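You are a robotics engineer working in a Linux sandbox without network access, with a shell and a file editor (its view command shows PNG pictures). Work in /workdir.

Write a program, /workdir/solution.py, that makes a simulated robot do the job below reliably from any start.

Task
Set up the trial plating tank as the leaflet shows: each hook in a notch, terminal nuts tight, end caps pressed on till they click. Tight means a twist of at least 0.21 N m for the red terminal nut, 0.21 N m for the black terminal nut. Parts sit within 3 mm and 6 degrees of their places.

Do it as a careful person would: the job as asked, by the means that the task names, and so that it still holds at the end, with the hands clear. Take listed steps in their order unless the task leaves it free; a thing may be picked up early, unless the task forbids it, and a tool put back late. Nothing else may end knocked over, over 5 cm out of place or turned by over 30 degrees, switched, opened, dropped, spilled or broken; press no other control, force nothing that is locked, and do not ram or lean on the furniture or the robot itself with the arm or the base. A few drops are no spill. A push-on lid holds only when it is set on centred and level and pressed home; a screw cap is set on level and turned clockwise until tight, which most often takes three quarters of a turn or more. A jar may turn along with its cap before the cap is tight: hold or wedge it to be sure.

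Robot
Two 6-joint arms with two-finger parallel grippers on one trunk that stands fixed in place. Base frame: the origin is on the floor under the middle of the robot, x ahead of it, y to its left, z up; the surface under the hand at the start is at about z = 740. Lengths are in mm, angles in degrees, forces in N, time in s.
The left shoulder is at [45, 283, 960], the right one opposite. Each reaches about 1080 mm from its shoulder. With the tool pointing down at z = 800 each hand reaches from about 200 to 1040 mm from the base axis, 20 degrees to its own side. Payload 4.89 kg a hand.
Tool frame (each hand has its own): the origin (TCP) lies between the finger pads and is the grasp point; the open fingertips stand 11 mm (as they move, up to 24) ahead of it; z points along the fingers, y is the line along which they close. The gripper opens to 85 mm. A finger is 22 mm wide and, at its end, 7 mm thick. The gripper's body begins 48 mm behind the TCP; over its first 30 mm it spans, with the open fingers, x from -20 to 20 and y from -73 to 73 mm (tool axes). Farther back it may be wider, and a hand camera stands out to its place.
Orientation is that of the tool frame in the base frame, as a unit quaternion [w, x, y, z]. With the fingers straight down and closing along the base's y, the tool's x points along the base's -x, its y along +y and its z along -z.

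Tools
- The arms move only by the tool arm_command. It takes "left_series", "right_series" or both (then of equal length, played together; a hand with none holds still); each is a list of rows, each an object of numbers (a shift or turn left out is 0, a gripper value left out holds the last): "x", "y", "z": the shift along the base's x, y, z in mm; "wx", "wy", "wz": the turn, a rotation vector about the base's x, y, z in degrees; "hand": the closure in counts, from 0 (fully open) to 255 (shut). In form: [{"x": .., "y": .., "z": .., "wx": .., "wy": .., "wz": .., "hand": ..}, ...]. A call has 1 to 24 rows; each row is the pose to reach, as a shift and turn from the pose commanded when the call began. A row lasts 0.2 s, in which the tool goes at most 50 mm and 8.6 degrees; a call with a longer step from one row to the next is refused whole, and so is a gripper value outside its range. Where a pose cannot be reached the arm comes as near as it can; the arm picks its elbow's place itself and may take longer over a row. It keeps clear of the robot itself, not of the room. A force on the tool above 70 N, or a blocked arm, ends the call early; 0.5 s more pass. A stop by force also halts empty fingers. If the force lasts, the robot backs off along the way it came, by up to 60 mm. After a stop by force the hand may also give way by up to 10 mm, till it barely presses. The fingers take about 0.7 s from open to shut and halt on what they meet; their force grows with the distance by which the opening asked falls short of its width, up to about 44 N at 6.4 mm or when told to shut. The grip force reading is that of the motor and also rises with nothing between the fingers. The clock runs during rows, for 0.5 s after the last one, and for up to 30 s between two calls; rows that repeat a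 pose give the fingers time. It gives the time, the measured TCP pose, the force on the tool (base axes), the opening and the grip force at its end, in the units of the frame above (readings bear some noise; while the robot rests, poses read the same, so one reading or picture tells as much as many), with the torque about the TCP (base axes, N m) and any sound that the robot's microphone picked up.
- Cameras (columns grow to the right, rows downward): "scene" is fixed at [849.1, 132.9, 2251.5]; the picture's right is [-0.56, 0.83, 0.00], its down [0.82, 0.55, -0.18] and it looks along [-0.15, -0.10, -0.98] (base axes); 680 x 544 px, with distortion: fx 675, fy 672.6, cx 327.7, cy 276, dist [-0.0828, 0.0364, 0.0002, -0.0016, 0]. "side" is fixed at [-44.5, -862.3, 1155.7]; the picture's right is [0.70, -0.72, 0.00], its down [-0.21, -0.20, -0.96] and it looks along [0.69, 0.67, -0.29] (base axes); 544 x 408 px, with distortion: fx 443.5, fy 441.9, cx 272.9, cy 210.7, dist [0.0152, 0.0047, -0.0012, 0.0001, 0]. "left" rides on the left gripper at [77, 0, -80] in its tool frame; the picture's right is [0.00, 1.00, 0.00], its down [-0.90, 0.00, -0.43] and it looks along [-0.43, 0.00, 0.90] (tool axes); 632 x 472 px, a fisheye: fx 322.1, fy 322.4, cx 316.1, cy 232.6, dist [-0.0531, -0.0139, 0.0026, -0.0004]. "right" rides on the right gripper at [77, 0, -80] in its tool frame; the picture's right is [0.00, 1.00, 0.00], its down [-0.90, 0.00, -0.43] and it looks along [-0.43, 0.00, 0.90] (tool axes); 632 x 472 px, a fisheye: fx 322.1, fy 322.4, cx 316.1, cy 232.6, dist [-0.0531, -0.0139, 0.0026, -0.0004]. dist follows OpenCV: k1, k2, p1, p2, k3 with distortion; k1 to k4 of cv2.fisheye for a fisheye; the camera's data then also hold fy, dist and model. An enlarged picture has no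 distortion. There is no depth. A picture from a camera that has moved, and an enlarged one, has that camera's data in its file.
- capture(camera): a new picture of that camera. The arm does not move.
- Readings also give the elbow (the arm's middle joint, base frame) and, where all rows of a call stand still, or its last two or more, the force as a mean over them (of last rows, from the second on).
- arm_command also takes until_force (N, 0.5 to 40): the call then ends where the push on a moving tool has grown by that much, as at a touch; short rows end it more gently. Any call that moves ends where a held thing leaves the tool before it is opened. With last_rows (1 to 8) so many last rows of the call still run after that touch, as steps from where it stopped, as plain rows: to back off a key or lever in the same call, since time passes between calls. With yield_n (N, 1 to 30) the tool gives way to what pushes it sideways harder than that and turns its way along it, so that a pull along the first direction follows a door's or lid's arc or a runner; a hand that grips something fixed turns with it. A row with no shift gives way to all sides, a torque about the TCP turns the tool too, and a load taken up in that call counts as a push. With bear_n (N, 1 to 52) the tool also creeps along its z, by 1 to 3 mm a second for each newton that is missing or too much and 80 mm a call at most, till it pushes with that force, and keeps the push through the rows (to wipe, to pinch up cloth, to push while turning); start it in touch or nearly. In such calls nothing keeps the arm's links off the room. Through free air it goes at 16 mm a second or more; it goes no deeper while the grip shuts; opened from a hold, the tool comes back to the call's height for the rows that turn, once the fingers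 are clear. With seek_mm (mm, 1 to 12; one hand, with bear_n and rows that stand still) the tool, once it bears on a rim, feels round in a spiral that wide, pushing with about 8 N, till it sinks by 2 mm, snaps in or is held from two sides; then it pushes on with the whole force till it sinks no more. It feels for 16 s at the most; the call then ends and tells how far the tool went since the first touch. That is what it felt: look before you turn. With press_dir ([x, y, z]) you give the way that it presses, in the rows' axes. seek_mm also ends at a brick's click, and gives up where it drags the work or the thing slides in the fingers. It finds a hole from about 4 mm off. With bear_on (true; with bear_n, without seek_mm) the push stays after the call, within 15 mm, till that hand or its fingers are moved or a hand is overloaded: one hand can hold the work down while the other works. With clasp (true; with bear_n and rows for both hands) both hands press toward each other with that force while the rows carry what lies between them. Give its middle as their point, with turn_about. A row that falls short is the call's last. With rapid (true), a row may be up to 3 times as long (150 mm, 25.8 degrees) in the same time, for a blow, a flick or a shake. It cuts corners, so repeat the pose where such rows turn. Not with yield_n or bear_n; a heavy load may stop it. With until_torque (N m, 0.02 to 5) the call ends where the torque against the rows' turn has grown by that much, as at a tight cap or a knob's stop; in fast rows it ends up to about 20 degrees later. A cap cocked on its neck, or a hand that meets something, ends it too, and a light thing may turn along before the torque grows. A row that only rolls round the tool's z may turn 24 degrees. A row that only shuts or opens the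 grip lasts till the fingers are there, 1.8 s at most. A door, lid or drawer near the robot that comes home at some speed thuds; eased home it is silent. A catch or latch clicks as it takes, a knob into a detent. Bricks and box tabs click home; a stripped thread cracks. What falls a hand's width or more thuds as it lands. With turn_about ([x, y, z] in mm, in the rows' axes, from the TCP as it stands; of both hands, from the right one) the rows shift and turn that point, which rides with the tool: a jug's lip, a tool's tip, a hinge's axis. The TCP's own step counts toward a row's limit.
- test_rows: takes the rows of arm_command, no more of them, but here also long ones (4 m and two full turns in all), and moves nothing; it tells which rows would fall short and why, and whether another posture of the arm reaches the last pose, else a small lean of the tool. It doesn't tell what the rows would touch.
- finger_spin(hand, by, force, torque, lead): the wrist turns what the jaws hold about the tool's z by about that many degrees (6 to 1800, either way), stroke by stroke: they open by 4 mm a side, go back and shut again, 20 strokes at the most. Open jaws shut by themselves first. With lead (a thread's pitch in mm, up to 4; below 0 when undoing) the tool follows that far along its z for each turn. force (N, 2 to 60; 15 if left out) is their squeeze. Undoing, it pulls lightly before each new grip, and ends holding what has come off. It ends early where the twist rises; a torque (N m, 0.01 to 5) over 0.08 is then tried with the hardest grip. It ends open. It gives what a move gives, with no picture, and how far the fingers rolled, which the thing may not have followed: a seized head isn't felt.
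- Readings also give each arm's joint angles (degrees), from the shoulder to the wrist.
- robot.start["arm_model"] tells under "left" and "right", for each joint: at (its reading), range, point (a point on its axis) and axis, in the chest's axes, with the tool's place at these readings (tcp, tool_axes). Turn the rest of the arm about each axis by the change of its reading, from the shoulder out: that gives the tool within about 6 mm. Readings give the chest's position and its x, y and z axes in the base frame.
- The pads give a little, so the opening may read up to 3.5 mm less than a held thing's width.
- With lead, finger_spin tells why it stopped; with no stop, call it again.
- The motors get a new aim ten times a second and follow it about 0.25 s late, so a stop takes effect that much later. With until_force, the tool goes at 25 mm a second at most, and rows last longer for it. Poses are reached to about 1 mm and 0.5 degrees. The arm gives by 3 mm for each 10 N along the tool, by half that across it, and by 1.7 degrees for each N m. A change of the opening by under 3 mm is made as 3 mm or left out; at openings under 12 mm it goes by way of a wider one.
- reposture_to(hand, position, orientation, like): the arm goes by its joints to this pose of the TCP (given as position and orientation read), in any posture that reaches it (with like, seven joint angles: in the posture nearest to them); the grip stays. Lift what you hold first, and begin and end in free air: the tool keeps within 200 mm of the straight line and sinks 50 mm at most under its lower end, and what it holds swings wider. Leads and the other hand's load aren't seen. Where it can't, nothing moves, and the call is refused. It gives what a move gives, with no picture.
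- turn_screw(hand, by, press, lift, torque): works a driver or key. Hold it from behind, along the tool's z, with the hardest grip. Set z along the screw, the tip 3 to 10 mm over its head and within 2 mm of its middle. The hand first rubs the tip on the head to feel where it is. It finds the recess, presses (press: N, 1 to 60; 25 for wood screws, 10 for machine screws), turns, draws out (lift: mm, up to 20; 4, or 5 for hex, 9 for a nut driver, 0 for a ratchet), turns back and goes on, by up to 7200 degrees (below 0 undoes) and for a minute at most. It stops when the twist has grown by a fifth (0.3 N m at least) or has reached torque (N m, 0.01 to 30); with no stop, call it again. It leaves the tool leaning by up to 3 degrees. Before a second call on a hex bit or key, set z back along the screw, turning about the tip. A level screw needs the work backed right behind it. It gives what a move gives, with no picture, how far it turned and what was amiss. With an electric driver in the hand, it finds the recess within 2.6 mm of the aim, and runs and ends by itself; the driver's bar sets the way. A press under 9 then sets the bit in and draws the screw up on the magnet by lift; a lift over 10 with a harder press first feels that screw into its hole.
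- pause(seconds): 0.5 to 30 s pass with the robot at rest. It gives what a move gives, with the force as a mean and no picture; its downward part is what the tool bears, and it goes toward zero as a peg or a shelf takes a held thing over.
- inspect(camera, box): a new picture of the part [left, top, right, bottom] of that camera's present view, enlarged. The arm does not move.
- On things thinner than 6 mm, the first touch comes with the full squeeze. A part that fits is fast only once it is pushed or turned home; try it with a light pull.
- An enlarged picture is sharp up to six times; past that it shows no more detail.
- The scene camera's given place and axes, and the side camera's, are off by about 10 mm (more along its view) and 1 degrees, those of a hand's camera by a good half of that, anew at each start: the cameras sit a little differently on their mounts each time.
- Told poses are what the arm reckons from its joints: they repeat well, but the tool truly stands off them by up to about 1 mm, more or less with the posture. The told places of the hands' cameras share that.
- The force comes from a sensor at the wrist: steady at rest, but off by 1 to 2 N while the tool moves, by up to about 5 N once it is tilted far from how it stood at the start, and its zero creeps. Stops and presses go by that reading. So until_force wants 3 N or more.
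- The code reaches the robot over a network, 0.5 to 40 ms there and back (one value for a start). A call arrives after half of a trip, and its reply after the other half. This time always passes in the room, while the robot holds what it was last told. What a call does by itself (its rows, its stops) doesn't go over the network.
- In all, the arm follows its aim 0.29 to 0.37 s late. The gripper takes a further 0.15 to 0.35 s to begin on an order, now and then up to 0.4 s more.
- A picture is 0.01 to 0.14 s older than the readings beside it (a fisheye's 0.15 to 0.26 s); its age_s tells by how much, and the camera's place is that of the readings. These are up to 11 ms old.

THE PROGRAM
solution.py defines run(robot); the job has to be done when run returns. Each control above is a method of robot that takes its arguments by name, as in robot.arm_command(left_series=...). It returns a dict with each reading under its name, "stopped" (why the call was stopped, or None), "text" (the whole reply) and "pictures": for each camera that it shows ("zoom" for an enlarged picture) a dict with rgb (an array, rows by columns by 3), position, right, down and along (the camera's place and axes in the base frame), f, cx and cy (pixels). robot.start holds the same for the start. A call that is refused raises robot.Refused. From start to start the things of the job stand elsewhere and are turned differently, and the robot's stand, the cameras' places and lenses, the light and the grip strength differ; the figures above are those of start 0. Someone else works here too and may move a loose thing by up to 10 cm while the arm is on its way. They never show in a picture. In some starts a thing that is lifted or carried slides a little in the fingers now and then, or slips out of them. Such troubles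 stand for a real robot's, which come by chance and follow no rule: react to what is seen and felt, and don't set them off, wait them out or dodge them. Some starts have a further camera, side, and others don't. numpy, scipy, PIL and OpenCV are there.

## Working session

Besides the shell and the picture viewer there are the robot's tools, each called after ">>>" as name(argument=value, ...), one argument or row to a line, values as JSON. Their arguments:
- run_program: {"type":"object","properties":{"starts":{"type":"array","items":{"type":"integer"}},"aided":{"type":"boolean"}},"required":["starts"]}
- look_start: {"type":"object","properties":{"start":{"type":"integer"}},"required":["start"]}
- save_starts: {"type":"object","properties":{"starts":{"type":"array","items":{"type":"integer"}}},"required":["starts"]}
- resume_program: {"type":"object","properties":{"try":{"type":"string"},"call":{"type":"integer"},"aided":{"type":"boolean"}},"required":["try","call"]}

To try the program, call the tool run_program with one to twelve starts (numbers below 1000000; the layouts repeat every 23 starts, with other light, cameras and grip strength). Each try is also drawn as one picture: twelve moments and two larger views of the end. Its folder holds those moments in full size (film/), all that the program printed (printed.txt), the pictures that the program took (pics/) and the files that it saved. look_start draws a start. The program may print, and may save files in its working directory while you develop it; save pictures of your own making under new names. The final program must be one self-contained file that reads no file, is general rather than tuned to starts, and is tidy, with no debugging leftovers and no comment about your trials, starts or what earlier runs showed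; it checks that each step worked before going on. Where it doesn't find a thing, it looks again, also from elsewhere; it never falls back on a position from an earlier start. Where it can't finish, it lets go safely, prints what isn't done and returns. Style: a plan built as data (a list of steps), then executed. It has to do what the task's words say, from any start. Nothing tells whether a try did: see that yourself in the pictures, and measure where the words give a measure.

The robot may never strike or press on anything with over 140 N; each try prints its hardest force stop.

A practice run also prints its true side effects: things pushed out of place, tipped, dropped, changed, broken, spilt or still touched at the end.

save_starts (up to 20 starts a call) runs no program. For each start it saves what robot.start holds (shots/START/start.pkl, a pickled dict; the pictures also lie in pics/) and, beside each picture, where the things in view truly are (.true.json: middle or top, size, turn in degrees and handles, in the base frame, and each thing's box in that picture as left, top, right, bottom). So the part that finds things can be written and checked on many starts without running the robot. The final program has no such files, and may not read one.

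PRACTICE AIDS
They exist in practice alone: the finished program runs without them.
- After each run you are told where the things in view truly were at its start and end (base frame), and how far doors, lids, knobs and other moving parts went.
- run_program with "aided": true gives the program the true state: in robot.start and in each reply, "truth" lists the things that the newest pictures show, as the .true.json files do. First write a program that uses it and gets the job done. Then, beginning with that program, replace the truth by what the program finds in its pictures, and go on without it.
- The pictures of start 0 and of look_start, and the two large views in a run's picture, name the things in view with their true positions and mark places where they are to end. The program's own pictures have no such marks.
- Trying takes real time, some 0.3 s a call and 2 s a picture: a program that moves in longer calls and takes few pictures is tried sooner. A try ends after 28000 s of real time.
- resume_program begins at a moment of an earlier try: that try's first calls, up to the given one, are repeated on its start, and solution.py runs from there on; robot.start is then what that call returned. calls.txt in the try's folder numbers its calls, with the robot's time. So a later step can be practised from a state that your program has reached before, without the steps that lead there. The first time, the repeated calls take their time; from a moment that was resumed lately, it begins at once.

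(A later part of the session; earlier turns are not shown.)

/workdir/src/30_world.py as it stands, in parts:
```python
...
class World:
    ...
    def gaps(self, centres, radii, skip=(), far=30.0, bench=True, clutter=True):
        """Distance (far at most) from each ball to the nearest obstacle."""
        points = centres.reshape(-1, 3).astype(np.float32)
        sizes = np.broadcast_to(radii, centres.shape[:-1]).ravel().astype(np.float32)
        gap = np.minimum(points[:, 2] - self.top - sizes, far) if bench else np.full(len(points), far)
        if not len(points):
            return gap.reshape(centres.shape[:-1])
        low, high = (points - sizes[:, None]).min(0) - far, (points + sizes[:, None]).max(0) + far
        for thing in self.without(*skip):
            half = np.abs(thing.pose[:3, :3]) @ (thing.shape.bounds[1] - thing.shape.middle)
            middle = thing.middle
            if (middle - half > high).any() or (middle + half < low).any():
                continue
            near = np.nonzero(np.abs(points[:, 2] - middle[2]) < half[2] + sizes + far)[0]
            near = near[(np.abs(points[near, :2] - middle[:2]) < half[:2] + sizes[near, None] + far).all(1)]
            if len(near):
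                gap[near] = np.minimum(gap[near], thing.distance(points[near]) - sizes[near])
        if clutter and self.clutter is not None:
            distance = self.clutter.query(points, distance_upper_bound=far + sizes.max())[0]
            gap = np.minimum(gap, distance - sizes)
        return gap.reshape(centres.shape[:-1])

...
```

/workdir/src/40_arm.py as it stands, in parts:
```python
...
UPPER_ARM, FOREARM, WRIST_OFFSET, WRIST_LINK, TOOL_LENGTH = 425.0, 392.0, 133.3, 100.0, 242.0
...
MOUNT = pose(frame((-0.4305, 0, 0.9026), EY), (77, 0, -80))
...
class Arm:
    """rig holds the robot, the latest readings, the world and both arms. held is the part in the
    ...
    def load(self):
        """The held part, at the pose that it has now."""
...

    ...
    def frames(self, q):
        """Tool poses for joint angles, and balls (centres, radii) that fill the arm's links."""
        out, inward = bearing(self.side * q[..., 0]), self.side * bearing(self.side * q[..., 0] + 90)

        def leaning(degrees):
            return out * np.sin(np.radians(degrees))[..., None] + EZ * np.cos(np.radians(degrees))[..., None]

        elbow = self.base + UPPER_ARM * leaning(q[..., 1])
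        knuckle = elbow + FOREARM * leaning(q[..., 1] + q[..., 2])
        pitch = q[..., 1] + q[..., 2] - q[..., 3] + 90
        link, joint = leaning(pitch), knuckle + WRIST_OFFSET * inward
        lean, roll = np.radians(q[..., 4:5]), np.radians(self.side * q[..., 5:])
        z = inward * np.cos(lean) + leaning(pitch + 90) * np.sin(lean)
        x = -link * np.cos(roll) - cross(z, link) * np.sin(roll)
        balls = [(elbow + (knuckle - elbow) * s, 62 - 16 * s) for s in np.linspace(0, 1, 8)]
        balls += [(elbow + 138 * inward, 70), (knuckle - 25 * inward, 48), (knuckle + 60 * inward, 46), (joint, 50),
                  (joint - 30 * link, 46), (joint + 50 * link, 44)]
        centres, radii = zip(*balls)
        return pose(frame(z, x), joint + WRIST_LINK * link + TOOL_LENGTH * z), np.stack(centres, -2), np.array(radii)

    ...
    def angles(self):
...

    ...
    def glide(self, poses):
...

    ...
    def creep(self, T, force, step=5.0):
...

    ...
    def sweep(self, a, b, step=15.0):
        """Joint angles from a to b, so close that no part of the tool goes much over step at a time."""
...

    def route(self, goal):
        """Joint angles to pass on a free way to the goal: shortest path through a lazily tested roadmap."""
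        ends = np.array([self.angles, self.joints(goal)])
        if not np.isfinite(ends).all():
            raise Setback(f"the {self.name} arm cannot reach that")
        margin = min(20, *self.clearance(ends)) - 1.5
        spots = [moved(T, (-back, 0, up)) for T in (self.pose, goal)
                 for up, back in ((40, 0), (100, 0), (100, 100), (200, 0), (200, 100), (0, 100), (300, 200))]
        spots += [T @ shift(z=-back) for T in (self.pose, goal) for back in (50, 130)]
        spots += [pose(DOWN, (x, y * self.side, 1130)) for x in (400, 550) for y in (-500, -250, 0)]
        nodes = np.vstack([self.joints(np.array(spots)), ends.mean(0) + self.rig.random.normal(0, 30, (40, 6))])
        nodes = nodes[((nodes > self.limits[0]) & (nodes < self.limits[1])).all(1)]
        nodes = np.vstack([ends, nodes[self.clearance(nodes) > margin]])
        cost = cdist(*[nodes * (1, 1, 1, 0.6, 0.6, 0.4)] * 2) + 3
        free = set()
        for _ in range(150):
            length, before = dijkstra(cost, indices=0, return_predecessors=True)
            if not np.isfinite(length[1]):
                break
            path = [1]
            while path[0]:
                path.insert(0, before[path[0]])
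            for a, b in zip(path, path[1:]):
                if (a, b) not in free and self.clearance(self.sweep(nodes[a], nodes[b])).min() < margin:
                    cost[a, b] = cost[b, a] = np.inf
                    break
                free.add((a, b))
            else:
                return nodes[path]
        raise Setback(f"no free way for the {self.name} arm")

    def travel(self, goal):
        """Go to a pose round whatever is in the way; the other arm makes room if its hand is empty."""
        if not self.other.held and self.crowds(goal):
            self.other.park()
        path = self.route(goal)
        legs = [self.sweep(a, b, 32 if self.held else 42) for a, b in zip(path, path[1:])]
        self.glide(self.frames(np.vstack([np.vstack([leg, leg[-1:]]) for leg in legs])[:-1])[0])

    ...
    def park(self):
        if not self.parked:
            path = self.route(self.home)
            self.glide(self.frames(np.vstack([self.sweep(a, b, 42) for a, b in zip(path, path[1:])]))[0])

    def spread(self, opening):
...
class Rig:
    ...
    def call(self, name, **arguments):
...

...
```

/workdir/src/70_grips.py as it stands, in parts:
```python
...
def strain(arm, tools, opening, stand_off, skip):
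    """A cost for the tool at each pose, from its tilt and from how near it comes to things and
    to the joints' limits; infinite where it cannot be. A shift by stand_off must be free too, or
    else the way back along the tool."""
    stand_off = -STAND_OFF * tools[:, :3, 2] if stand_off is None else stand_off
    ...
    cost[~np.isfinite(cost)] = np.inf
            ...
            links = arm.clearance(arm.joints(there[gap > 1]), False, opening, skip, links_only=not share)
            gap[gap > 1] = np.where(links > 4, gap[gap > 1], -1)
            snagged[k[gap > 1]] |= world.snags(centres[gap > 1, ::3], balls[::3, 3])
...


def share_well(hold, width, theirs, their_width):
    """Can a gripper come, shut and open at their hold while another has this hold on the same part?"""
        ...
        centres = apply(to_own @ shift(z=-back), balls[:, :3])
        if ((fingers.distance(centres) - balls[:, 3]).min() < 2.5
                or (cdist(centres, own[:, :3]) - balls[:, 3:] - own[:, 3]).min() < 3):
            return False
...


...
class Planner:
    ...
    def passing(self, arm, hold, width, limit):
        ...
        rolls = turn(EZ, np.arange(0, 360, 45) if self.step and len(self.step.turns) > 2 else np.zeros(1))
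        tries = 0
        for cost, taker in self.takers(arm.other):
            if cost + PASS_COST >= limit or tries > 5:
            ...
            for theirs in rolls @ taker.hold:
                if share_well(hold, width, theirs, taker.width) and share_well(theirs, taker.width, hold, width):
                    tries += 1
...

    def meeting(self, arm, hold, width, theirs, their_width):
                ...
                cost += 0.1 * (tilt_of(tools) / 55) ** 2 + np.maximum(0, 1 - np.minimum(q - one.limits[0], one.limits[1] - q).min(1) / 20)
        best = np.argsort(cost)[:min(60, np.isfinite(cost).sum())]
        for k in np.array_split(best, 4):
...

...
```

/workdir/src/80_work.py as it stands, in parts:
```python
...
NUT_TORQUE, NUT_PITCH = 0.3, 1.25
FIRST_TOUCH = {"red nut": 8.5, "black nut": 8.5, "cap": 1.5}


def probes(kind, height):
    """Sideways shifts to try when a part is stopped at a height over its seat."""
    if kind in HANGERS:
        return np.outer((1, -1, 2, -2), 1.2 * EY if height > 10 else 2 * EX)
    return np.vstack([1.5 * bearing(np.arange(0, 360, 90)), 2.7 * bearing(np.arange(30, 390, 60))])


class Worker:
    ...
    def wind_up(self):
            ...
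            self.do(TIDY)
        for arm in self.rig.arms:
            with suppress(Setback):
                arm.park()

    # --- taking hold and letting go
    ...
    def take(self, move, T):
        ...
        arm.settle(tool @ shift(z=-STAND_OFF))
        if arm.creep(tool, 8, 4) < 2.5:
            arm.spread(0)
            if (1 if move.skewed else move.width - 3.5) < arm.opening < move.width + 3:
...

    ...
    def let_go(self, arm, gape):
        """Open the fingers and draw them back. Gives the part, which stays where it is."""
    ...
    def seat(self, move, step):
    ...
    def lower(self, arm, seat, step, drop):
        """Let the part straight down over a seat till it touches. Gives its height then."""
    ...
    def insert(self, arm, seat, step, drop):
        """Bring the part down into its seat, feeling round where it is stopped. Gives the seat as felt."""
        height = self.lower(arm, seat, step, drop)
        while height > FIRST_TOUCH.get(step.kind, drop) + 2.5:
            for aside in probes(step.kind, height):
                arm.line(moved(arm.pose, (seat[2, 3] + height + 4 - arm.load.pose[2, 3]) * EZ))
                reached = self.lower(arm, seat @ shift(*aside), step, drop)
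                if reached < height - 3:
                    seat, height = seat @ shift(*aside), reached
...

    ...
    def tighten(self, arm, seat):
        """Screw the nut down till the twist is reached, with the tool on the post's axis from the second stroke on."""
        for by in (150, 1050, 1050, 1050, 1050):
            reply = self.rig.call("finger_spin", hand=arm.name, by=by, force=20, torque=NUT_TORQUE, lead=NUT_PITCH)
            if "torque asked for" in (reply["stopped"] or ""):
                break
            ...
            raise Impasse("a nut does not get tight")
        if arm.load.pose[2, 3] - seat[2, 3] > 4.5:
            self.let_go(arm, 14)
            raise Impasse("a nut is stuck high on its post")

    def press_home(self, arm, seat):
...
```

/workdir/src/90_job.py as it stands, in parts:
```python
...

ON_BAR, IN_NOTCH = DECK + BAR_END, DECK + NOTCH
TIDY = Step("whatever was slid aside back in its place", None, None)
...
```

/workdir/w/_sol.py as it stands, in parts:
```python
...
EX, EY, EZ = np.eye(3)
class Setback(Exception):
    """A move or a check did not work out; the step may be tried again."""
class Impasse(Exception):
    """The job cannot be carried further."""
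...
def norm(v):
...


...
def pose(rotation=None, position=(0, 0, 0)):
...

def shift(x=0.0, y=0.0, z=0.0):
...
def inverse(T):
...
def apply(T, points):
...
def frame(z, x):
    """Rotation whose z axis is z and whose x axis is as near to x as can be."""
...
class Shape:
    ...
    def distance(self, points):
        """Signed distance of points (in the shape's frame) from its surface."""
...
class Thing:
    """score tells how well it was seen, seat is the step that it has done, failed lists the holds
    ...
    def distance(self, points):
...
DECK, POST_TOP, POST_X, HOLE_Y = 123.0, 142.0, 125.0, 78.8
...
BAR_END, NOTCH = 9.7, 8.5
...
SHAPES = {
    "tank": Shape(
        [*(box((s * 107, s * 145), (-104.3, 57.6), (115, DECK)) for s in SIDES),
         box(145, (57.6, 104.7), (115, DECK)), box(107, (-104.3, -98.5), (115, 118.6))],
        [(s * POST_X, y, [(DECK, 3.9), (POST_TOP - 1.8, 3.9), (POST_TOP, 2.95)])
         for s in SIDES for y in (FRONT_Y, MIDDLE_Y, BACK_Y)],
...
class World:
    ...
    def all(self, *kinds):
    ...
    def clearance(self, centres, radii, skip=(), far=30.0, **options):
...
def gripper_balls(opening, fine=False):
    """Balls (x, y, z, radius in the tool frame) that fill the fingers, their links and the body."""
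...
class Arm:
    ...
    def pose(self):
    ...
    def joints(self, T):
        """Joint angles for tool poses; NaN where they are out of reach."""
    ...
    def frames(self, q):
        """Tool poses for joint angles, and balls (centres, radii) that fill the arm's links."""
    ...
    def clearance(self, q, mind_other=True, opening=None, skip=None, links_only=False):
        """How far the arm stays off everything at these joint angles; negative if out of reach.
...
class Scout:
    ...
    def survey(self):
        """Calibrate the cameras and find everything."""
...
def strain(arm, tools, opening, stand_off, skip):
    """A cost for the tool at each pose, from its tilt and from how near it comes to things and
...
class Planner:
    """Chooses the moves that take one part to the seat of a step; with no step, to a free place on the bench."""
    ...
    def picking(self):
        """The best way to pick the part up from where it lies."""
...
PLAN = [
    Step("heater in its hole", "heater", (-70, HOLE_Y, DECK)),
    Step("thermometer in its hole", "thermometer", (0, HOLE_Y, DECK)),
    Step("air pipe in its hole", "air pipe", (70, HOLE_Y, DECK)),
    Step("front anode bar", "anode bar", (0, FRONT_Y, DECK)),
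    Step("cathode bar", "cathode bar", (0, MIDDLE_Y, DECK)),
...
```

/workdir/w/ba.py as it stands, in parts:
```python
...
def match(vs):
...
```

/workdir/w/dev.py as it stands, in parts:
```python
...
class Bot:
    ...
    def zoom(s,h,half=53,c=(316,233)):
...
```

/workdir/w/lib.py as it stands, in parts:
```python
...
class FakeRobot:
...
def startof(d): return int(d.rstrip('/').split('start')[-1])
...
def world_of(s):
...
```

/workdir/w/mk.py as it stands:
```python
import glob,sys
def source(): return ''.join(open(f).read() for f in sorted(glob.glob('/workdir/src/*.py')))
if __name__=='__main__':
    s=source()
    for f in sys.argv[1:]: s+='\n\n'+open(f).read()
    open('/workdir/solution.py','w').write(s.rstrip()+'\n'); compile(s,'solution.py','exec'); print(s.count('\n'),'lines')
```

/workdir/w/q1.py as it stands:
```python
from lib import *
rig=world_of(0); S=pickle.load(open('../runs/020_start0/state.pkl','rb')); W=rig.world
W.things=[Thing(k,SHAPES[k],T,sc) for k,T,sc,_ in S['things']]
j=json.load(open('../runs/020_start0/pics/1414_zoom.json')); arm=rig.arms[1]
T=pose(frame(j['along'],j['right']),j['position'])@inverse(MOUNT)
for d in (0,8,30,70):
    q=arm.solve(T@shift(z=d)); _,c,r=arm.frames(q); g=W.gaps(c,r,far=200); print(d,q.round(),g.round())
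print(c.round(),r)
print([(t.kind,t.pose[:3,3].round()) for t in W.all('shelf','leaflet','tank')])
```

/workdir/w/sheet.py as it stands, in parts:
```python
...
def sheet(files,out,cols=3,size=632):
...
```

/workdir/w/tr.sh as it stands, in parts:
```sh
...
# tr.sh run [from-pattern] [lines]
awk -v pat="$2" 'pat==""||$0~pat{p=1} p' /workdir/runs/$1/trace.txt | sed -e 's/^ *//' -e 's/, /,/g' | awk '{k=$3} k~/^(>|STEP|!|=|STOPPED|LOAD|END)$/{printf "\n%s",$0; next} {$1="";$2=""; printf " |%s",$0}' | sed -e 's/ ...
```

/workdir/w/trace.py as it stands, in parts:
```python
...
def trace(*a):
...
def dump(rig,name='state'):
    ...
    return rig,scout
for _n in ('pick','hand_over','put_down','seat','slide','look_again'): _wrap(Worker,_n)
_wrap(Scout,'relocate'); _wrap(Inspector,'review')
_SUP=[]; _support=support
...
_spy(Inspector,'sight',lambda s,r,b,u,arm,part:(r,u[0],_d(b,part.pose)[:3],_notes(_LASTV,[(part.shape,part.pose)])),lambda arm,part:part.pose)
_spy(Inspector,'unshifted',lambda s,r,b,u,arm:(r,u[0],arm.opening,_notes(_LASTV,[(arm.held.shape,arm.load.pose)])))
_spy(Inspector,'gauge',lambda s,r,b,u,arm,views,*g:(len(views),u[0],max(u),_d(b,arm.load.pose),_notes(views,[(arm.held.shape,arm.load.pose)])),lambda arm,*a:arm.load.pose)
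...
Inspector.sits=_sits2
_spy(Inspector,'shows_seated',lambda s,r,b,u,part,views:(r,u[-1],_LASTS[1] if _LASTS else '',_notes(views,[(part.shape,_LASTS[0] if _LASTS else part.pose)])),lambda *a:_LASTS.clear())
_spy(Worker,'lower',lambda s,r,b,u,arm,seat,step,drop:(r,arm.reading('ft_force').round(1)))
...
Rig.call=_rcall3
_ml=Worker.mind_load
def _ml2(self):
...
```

```bash
cd /workdir/w; export OMP_NUM_THREADS=1; cat >> q1.py <<'E'
print(T.round(2))
tool=T@shift(z=70)
print('strain',strain(arm,tool[None],27,None,()), arm.clearance(arm.joints(tool[None]),False,27,(),links_only=True))
S0=world_of(0).world; p0=min(S0.all('panel'),key=lambda p:norm(p.middle-(742,-290,752))); p=min(W.all('panel'),key=lambda p:norm(p.middle-(562,-39,830))); p.pose=p0.pose
for t,(k,_,_,lab) in zip(W.things,S['things']): t.seat=next((s for s in PLAN if s.label==lab),None)
p.seat=None
m=Planner(rig,p,PLAN[14]).picking(); print(m.arm.name,m.cost,(m.pose@m.hold).round(2),m.arm.joints(m.pose@m.hold))
for t in W.things: print(t.kind,round(float((t.distance(c)-r).min())),end='; ')
E
python3 q1.py | tail -12
```

```text
 [ 475. -264.  929.]] [62.   59.71 57.43 55.14 52.86 50.57 48.29 46.   70.   48.   46.   50.   46.   44.  ]
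[('tank', array([612., -79., 740.])), ('shelf', array([810., -68., 740.])), ('leaflet', array([815., -68., 843.]))]
[[   0.7     0.04    0.71  625.24]
 [   0.03   -1.      0.02 -291.41]
 [   0.71    0.01   -0.7   835.71]
 [   0.      0.      0.      1.  ]]
strain [inf] [-22.05]
left 6.868548285198192 [[   0.7     0.04    0.71  674.31]
 [   0.03   -1.      0.02 -290.29]
 [   0.71    0.01   -0.7   781.76]
 [   0.      0.      0.      1.  ]] [  49.18   72.16   47.31  152.2   123.57 -138.47]
tank -9; shelf 203; leaflet 206; rack 135; stand 281; anode 260; anode 234; anode 308; heater 41; thermometer -17; air pipe -22; anode bar 74; cathode bar 34; anode bar -11; red nut 58; black nut 115; red nut 2; cap 148; cap 28; cap 102; panel 62; panel 30; panel 183; 
```

```bash
cd /workdir/w; export OMP_NUM_THREADS=1; cat >> q1.py <<'E'
tool=(m.pose@m.hold)[None]; print(); print(m.gape,strain(m.arm,tool,m.width+m.gape,None,(p,)))
b=gripper_balls(m.width+m.gape,True); c=apply(tool,b[:,:3]); print(repr(W.clearance(c,b[:,3],(p,),5,bench=False,clutter=False)), m.arm.clearance(m.arm.joints(tool),False,27,(p,),links_only=True))
q=m.arm.joints(tool); print(q, m.arm.frames(q)[1][0].round())
E
python3 q1.py | tail -18
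```

```text
 [   0.      0.      0.      1.  ]] [  49.18   72.16   47.31  152.2   123.57 -138.47]
tank -9; shelf 203; leaflet 206; rack 135; stand 281; anode 260; anode 234; anode 308; heater 41; thermometer -17; air pipe -22; anode bar 74; cathode bar 34; anode bar -11; red nut 58; black nut 115; red nut 2; cap 148; cap 28; cap 102; panel 62; panel 30; panel 183; 
7.0 [1.73]
array([1]) [-24.85]
[[  49.18   72.16   47.31  152.2   123.57 -138.47]] [[ 325.  114. 1090.]
 [ 356.   77. 1063.]
 [ 388.   40. 1035.]
 [ 420.    3. 1007.]
 [ 452.  -34.  980.]
 [ 484.  -71.  952.]
 [ 516. -108.  925.]
 [ 548. -144.  897.]
 [ 220.   24. 1090.]
 [ 567. -128.  897.]
 [ 502. -184.  897.]
 [ 447. -232.  897.]
 [ 430. -212.  881.]
 [ 474. -263.  924.]]
```

```bash
cd /workdir/w; export OMP_NUM_THREADS=1; python3 - <<'E'
f='/workdir/src/30_world.py'; s=open(f).read()
s=s.replace("np.full(len(points), far)","np.full(len(points), float(far))"); open(f,'w').write(s)
f='/workdir/src/40_arm.py'; s=open(f).read()
s=s.replace("62 - 16 * s) for s","72 - 16 * s) for s").replace("(knuckle - 25 * inward, 48)","(knuckle - 25 * inward, 54)"); open(f,'w').write(s)
E
cat >> lib.py <<'E'
def place_arm(arm,T,opening=None):
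    r=arm.rig.readings=dict(arm.rig.readings); r[arm.name+'_position']=T[:3,3]; r[arm.name+'_orientation']=Rotation.from_matrix(T[:3,:3]).as_quat(scalar_first=True)
    if opening is not None: r[arm.name+'_opening']=opening
def at(run,call):
    """rig as it was at a call of a traced run"""
    d=glob.glob('/workdir/runs/'+run)[0]; rig=Rig(FakeRobot(startof(d))); f=open(d+'/snaps.pkl','rb'); S=None
    while True:
        try: s=pickle.load(f)
        except EOFError: break
        if s['call']>call: break
        if 'things' in s: S=s
        last=s
    base=pickle.load(open(d+'/survey.pkl','rb')); rig.world.top=base['top']; rig.world.clutter=cKDTree(base['clutter'])
    def mk(t): return Thing(t['kind'],SHAPES[t['kind']],t['pose'],t['score'],None if t['seat'] is None else PLAN[t['seat']],False,t['failed'],t['rests'],t['home'])
    rig.world.things=[mk(t) for t in S['things']]; rig.readings=last['readings']
    for a,c,h in zip(rig.arms,base['cal'],last['arms']):
        a.mount,a.zeros=c; a.held=None if h[0] is None else mk(h[0]); a.grip,a.width,a.firm=h[1:]
    return rig
E
cat > q2.py <<'E'
from lib import *
rig=world_of(0); S=pickle.load(open('../runs/020_start0/state.pkl','rb')); W=rig.world
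W.things=[Thing(k,SHAPES[k],T,sc) for k,T,sc,_ in S['things']]
fs=sorted(glob.glob('../runs/020_start0/pics/*zoom.json'),key=lambda f:int(os.path.basename(f).split('_')[0]))[-2:]
Ts=[pose(frame(j['along'],j['right']),j['position'])@inverse(MOUNT) for j in map(json.load,map(open,fs))]
R,L=rig.arms; place_arm(R,Ts[0]@shift(z=-70),52); place_arm(L,Ts[1]@shift(z=70),23)
print(R.pose.round(2),L.pose.round(2),R.angles,L.angles,R.limits,R.clearance(R.angles[None]),R.clearance(R.angles[None],False),sep='\n')
try: print(R.route(R.home))
except Setback as e: print(e)
E
python3 q2.py
```

```text
[[  0.61  -0.64   0.47 354.63]
 [ -0.51  -0.76  -0.39 188.52]
 [  0.61  -0.    -0.79 981.31]
 [  0.     0.     0.     1.  ]]
[[  0.64   0.61  -0.47 427.  ]
 [  0.77  -0.5    0.39 127.04]
 [  0.01  -0.61  -0.79 958.21]
 [  0.     0.     0.     1.  ]]
[ 64.95  34.59  72.81  96.36 126.05 -71.25]
[  26.49   21.91   89.71   74.7    98.26 -100.23]
[[-164.  -89.   14.  -60.   22. -169.]
 [ 164.  106.  158.  267.  158.  169.]]
[19.32]
[30.]
no free way for the right arm
```

```bash
cd /workdir; python3 - <<'E'
def edit(f,*pairs):
    s=open(f).read()
    for a,b in pairs:
        assert s.count(a)==1,(f,s.count(a),a)
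        s=s.replace(a,b)
    open(f,'w').write(s)
edit('src/40_arm.py',
('''        margin = min(20, *self.clearance(ends)) - 1.5
''','''        margin = min(margin, *self.clearance(ends)) - 1.5
'''),
('def route(self, goal):','def route(self, goal, margin=20):'),
('''        nodes = np.vstack([self.joints(np.array(spots)), ends.mean(0) + self.rig.random.normal(0, 30, (40, 6))])
''','''        nodes = np.vstack([self.joints(np.array(spots)), ends.mean(0) + self.rig.random.normal(0, 30, (40, 6)),
                           *(end + self.rig.random.normal(0, 12, (10, 6)) for end in ends)])
'''),
('''                return nodes[path]
''','''                return nodes[path]
        if margin > 6:
            return self.route(goal, 6)
'''),
('''        if not self.parked:
            path = self.route(self.home)
            self.glide(self.frames(np.vstack([self.sweep(a, b, 42) for a, b in zip(path, path[1:])]))[0])
''','''        """Get out of the way, if there is a free way to do so."""
        if not self.parked:
            with suppress(Setback):
                self.go_by(self.route(self.home))
'''),
('''        path = self.route(goal)
        legs =''','''        self.go_by(self.route(goal))

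    def go_by(self, path):
        legs ='''))
edit('src/70_grips.py',
('def share_well(hold, width, theirs, their_width):','def share_well(hold, width, theirs, their_width, margin):'),
('''.min() < 2.5
''','''.min() < margin
'''),
('own[:, 3]).min() < 3):','own[:, 3]).min() < margin):'),
('''        tries = 0
''','''        tries, margin = 0, 1.2 if arm.held else 2.8
'''),
('''if share_well(hold, width, theirs, taker.width) and share_well(theirs, taker.width, hold, width):''','''if share_well(hold, width, theirs, taker.width, margin) and share_well(theirs, taker.width, hold, width, margin):'''),
('''        best = np.argsort(cost)[:min(60''','''        wrists = [(poses @ its @ shift(z=-TOOL_LENGTH))[:, 1, 3] * one.side for one, its, _ in sides]
        cost += np.maximum(0, sum(wrists) + 100) / 60
        best = np.argsort(cost)[:min(60'''),
("np.where(links > 4, gap","np.where(links > 6, gap"))
edit('src/80_work.py',
('''FIRST_TOUCH = {"red nut": 8.5, "black nut": 8.5, "cap": 1.5}
''','''ENTERED = {"red nut": 11.5, "black nut": 11.5, "cap": 5.5, "panel": 3.5, "anode": 3.5}
'''),
('''        for arm in self.rig.arms:
            with suppress(Setback):
                arm.park()
''','''        for arm in 2 * self.rig.arms:
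            arm.park()
'''),
('''        if arm.creep(tool, 8, 4) < 2.5:
''','''        left = arm.creep(tool, 8, 4)
        if (arm.creep(tool, 4, 1) if 1 < left < 8 else left) < 2.5:
'''),
('''        height = self.lower(arm, seat, step, drop)
        while height > FIRST_TOUCH.get(step.kind, drop) + 2.5:
            for aside in probes(step.kind, height):
''','''        height, entered = self.lower(arm, seat, step, drop), max(ENTERED.get(step.kind, 6), drop + 1.5)
        while height > entered:
            for aside in probes(step.kind, height):
'''),
("if reached < height - 3:","if reached < max(height - 3, entered):"),
('''        return np.outer((1, -1, 2, -2), 1.2 * EY if height > 10 else 2 * EX)
    return np.vstack([1.5''','''        return np.outer((0, 1, -1, 2, -2), 1.2 * EY if height > 9 else 2 * EX)
    return np.vstack([0 * EZ, 1.5'''),
('''        for by in (150, 1050, 1050, 1050, 1050):
''','''        rolled = 0
        for by in (150, 1050, 1050, 1050, 1050):
'''),
('''            if "torque asked for" in''','''            rolled += reply["fingers rolled"]
            if "torque asked for" in'''),
('''        if arm.load.pose[2, 3] - seat[2, 3] > 4.5:
            self.let_go(arm, 14)
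            raise Impasse("a nut is stuck high on its post")
''','''        if rolled < 1200:
            self.rig.call("finger_spin", hand=arm.name, by=-rolled - 360, force=30, lead=-NUT_PITCH)
            raise Setback("the nut went on askew")
'''))
edit('src/90_job.py',("DECK + BAR_END, DECK + NOTCH","DECK + BAR_END, DECK + 10.7"))
edit('w/trace.py',
("_ml=Worker.mind_load",'''_SNAP=open('snaps.pkl','wb'); _SIG=[None]
def _td(t): return dict(kind=t.kind,pose=t.pose,score=t.score,seat=PLAN.index(t.seat) if t.seat else None,failed=list(t.failed),rests=t.rests,home=t.home)
_rcall4=Rig.call
def _rcall5(self,name,**k):
    r=_rcall4(self,name,**k)
    s=dict(call=_CALLS[0],name=name,opts={a:b for a,b in k.items() if 'series' not in a},readings={a:b for a,b in r.items() if a not in('pictures','text','truth')},arms=[(a.held and _td(a.held),a.grip,a.width,a.firm) for a in self.arms])
    sig=[(id(t),t.pose.tobytes(),id(t.seat),len(t.failed)) for t in self.world.things]
    if sig!=_SIG[0]: _SIG[0]=sig; s['things']=[_td(t) for t in self.world.things]
    _pickle.dump(s,_SNAP); _SNAP.flush(); return r
Rig.call=_rcall5
_cr=Arm.creep
def _creep(self,T,force,step=5.0):
    r=_cr(self,T,force,step)
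    if self.rig.readings['stopped']: trace('touch',force,r)
    return r
Arm.creep=_creep
_take=Worker.take
def _take2(self,move,T):
    sp=move.arm.spread
    def spread(o):
        sp(o)
        if o==0 and abs(move.arm.opening-move.width)>1.5: trace('shut',move.arm.opening)
    move.arm.spread=spread
    try: _take(self,move,T)
    finally: del move.arm.spread
Worker.take=_take2
_ml=Worker.mind_load'''))
E
cat > w/tr.py <<'E'
"""tr.py run [from-step [to-step]]: compact trace; only unusual values unless -v"""
import sys,re,glob
v='-v' in sys.argv; a=[x for x in sys.argv[1:] if x!='-v']
lo,hi=(int(a[1]) if len(a)>1 else -1),(int(a[2]) if len(a)>2 else int(a[1]) if len(a)>1 else 99)
for d in sorted(glob.glob('/workdir/runs/'+a[0])):
  out=[]; step=-1; last=None
  for line in open(d+'/trace.txt'):
    m=re.match(r'\s*(\d+) c(\d+) +(.*)',line)
    if not m: out.append('\n'+line.rstrip()[:150]); continue
    t,c,r=m.groups(); r=r.replace(', ',','); w=r.split()
    if w[0]=='STEP': step=int(w[1])
    if not lo<=step<=hi: continue
    nums=lambda s:[float(x) for x in re.findall(r'-?\d+\.?\d*',s)]
    if w[0]=='STEP': s=f'\n#{step}@{t}' if v else f' #{step}'
    elif v: s=(f'\n c{c} ' if w[0] in '>!' else ' | ')+re.sub(r' (front|back|middle|black|cathode|heater in|thermometer in|air pipe in|panel at|whatever).*$','',r if w[0]!='>' else r[:2]+r[2:].split(' ',1)[0]+' '+r[r.index(' ',2)+1:] if ' ' in r[2:] else r) if w[0]=='>' and ' at[' not in r else (f'\n c{c} ' if w[0] in '>!' else ' | ')+re.sub(r'(at\[.*?\]( drop\d)?( narrow)?).*',r'\1',r)
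    elif w[0]=='>':
        s={'pick':' k','hand_over':'h','put_down':'r','seat':'s','slide':' SLIDE','confirm':'(cf','comb':'(comb)','search':'(SEARCH)','relocate':'(reloc)','review':' review','look_again':'(AGAIN)'}[w[1]]
        if w[1]=='slide': s+=w[3]
    elif w[0]=='=': s=(')' if w[2]=='True' else ' no)') if w[1]=='confirm' else f'[{" ".join(w[2:])}]' if w[1]=='find' and step>=0 else ''
    elif w[0]=='!': s=f'<c{c} {" ".join(w[2:])[:110]}>'
    elif w[0] in('sight','unshifted'): s='' if w[1]=='True' and float(w[2])>0.42 else f'<{w[0][:5]} {w[1][0]} {w[2]} {w[-1]}>'
    elif w[0]=='gauge':
        n=nums(w[4]); s='' if w[1]=='2' and float(w[3])>0.45 and max(map(abs,n[:3]))<2 and max(map(abs,n[3:]))<3.5 else f'<g{" ".join(w[1:])}>'
    elif w[0]=='align': s='' if float(w[1])>0.45 and w[2]!='None' and max(map(abs,nums(w[2])))<2.6 else f'<al {w[1]} {w[2]}>'
    elif w[0]=='shows_seated': n=nums(w[3]) if len(w)>4 else [9]; s='' if w[1]=='True' and float(w[2])>0.45 and max(map(abs,n[:3]))<1.8 else f'<ss {" ".join(w[1:])}>'
    elif w[0]=='lower': s=f'{float(w[1]):.0f},'
    elif w[0]=='spin': s=''
    elif w[0]=='touch': s='' if w[1] in('28','4') else f'<t{w[1]}:{float(w[2]):.0f}>'
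    elif w[0]=='tighten': s='T'
    elif w[0]=='STOPPED': s='' if 'torque asked' in r else f'<c{c} {r[8:150]}>'
    elif w[0]=='HEARD': s='*' if w[1]=='snap' else f'<{r}>'
    elif w[0]=='END': s=f' END@{t}'
    elif w[0]=='missing': s='' if w[1]=='{}' else r
    else: s=f'<{r}>'
    if s!=last or len(s)<6: out.append(s)
    last=s
  txt=re.sub(r'( #\d+){4,}(?= #| END| review)',' ..',''.join(out))
  print(d.split('/')[-1],txt[:6000 if v else 2500])
E
python3 w/tr.py 020_start0 -1 11; cd w; python3 -c "
from sheet import sheet; import glob
sheet([glob.glob('../runs/020_start0/n%03d_*'%k)[0] for k in (3,31,50,51)],'a.png',2,800)"
```

```text
020_start0  #0 ks3,1,1,1,4,3,2,1,8,9,2,<c77 the heater does not go into its seat>s1, #1 k(cf)<c111 the fingers did not get hold of the thermometer> khs-0, #2 ks0, #3 ks1, #4 k(cf)<c234 the fingers did not get hold of the cathode bar> ks0, #5 ks0, #6 ks8,T #7 ks8,T #8 ks8,T #9 ks3,* #10 ks2,* #11 ks3,*
```

View /workdir/w/a.png

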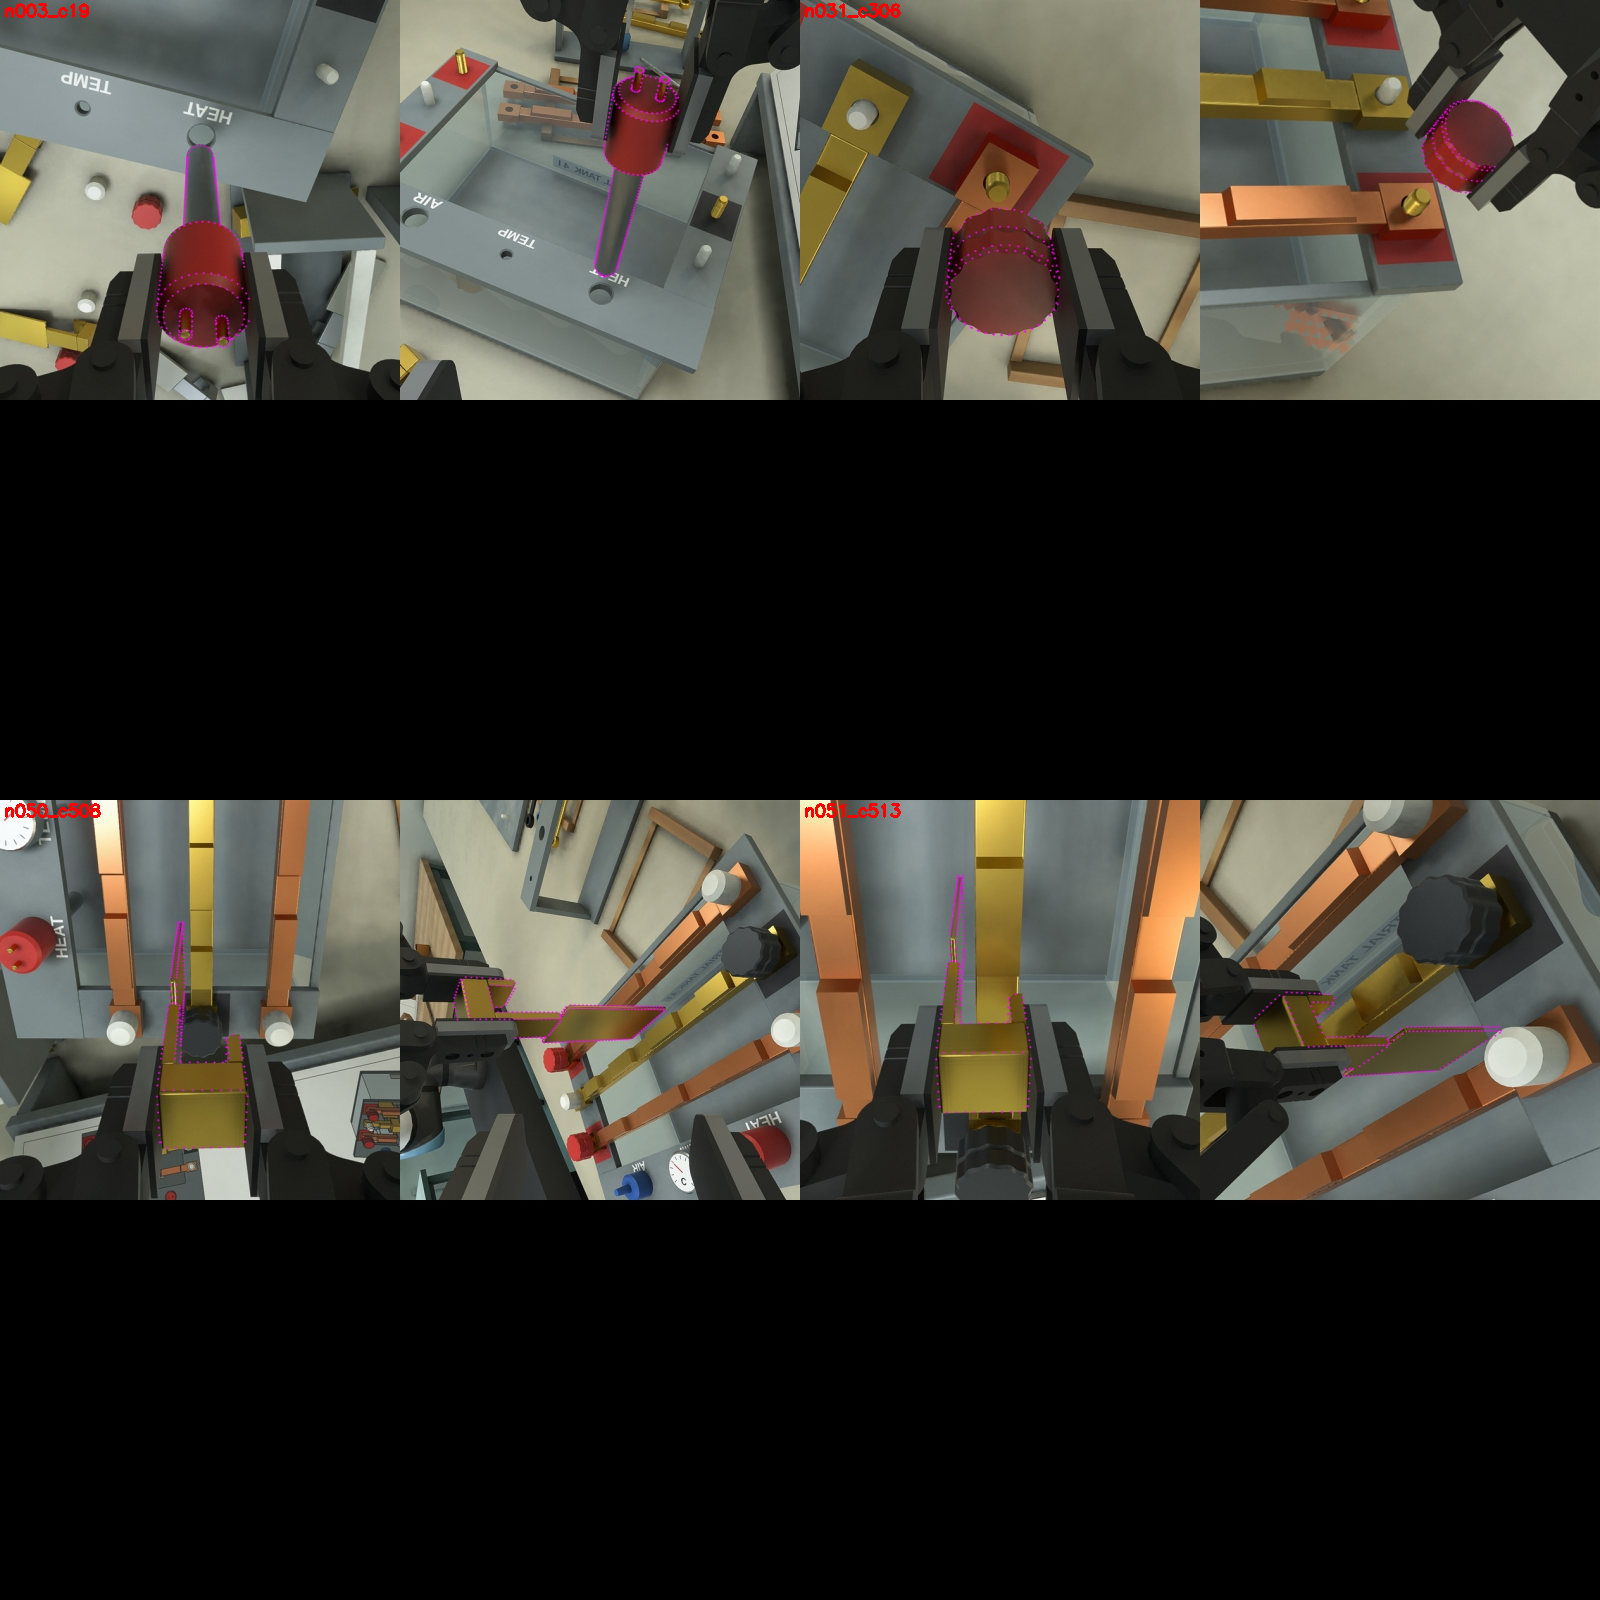

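```bash
cd /workdir; cat > w/ns.py <<'E'
import sys,glob,cv2,numpy as np
d=glob.glob('/workdir/runs/'+sys.argv[1])[0]; tiles=[]
for k in sys.argv[2:]:
    im=cv2.imread(glob.glob(f'{d}/n{int(k):03d}_*.jpg')[0]); im=im[:int(np.nonzero(im.max((1,2))>20)[0][-1])+1]
    im=cv2.resize(im,None,fx=400/im.shape[0],fy=400/im.shape[0],interpolation=cv2.INTER_AREA)[:400,:1600]; cv2.putText(im,k,(4,18),0,0.6,(0,0,255),2); tiles.append(im)
rows=[[]]
for t in tiles:
    if sum(x.shape[1] for x in rows[-1])+t.shape[1]>1620: rows.append([])
    rows[-1].append(t)
rows=[np.hstack([cv2.copyMakeBorder(t,0,400-t.shape[0],0,0,0) for t in r]) for r in rows]; w=max(r.shape[1] for r in rows)
cv2.imwrite('/workdir/w/a.png',np.vstack([cv2.copyMakeBorder(r,0,0,0,w-r.shape[1],0) for r in rows]))
E
python3 w/mk.py w/trace.py w/x1.py; cd w; export OMP_NUM_THREADS=1 OPENBLAS_NUM_THREADS=1; (nice python3 p4.py 6 $(seq 12 22) 0 1 2 3 4 5 7 8 9 10 11 > o1.txt 2>&1 &)
```

```text
2802 lines
```

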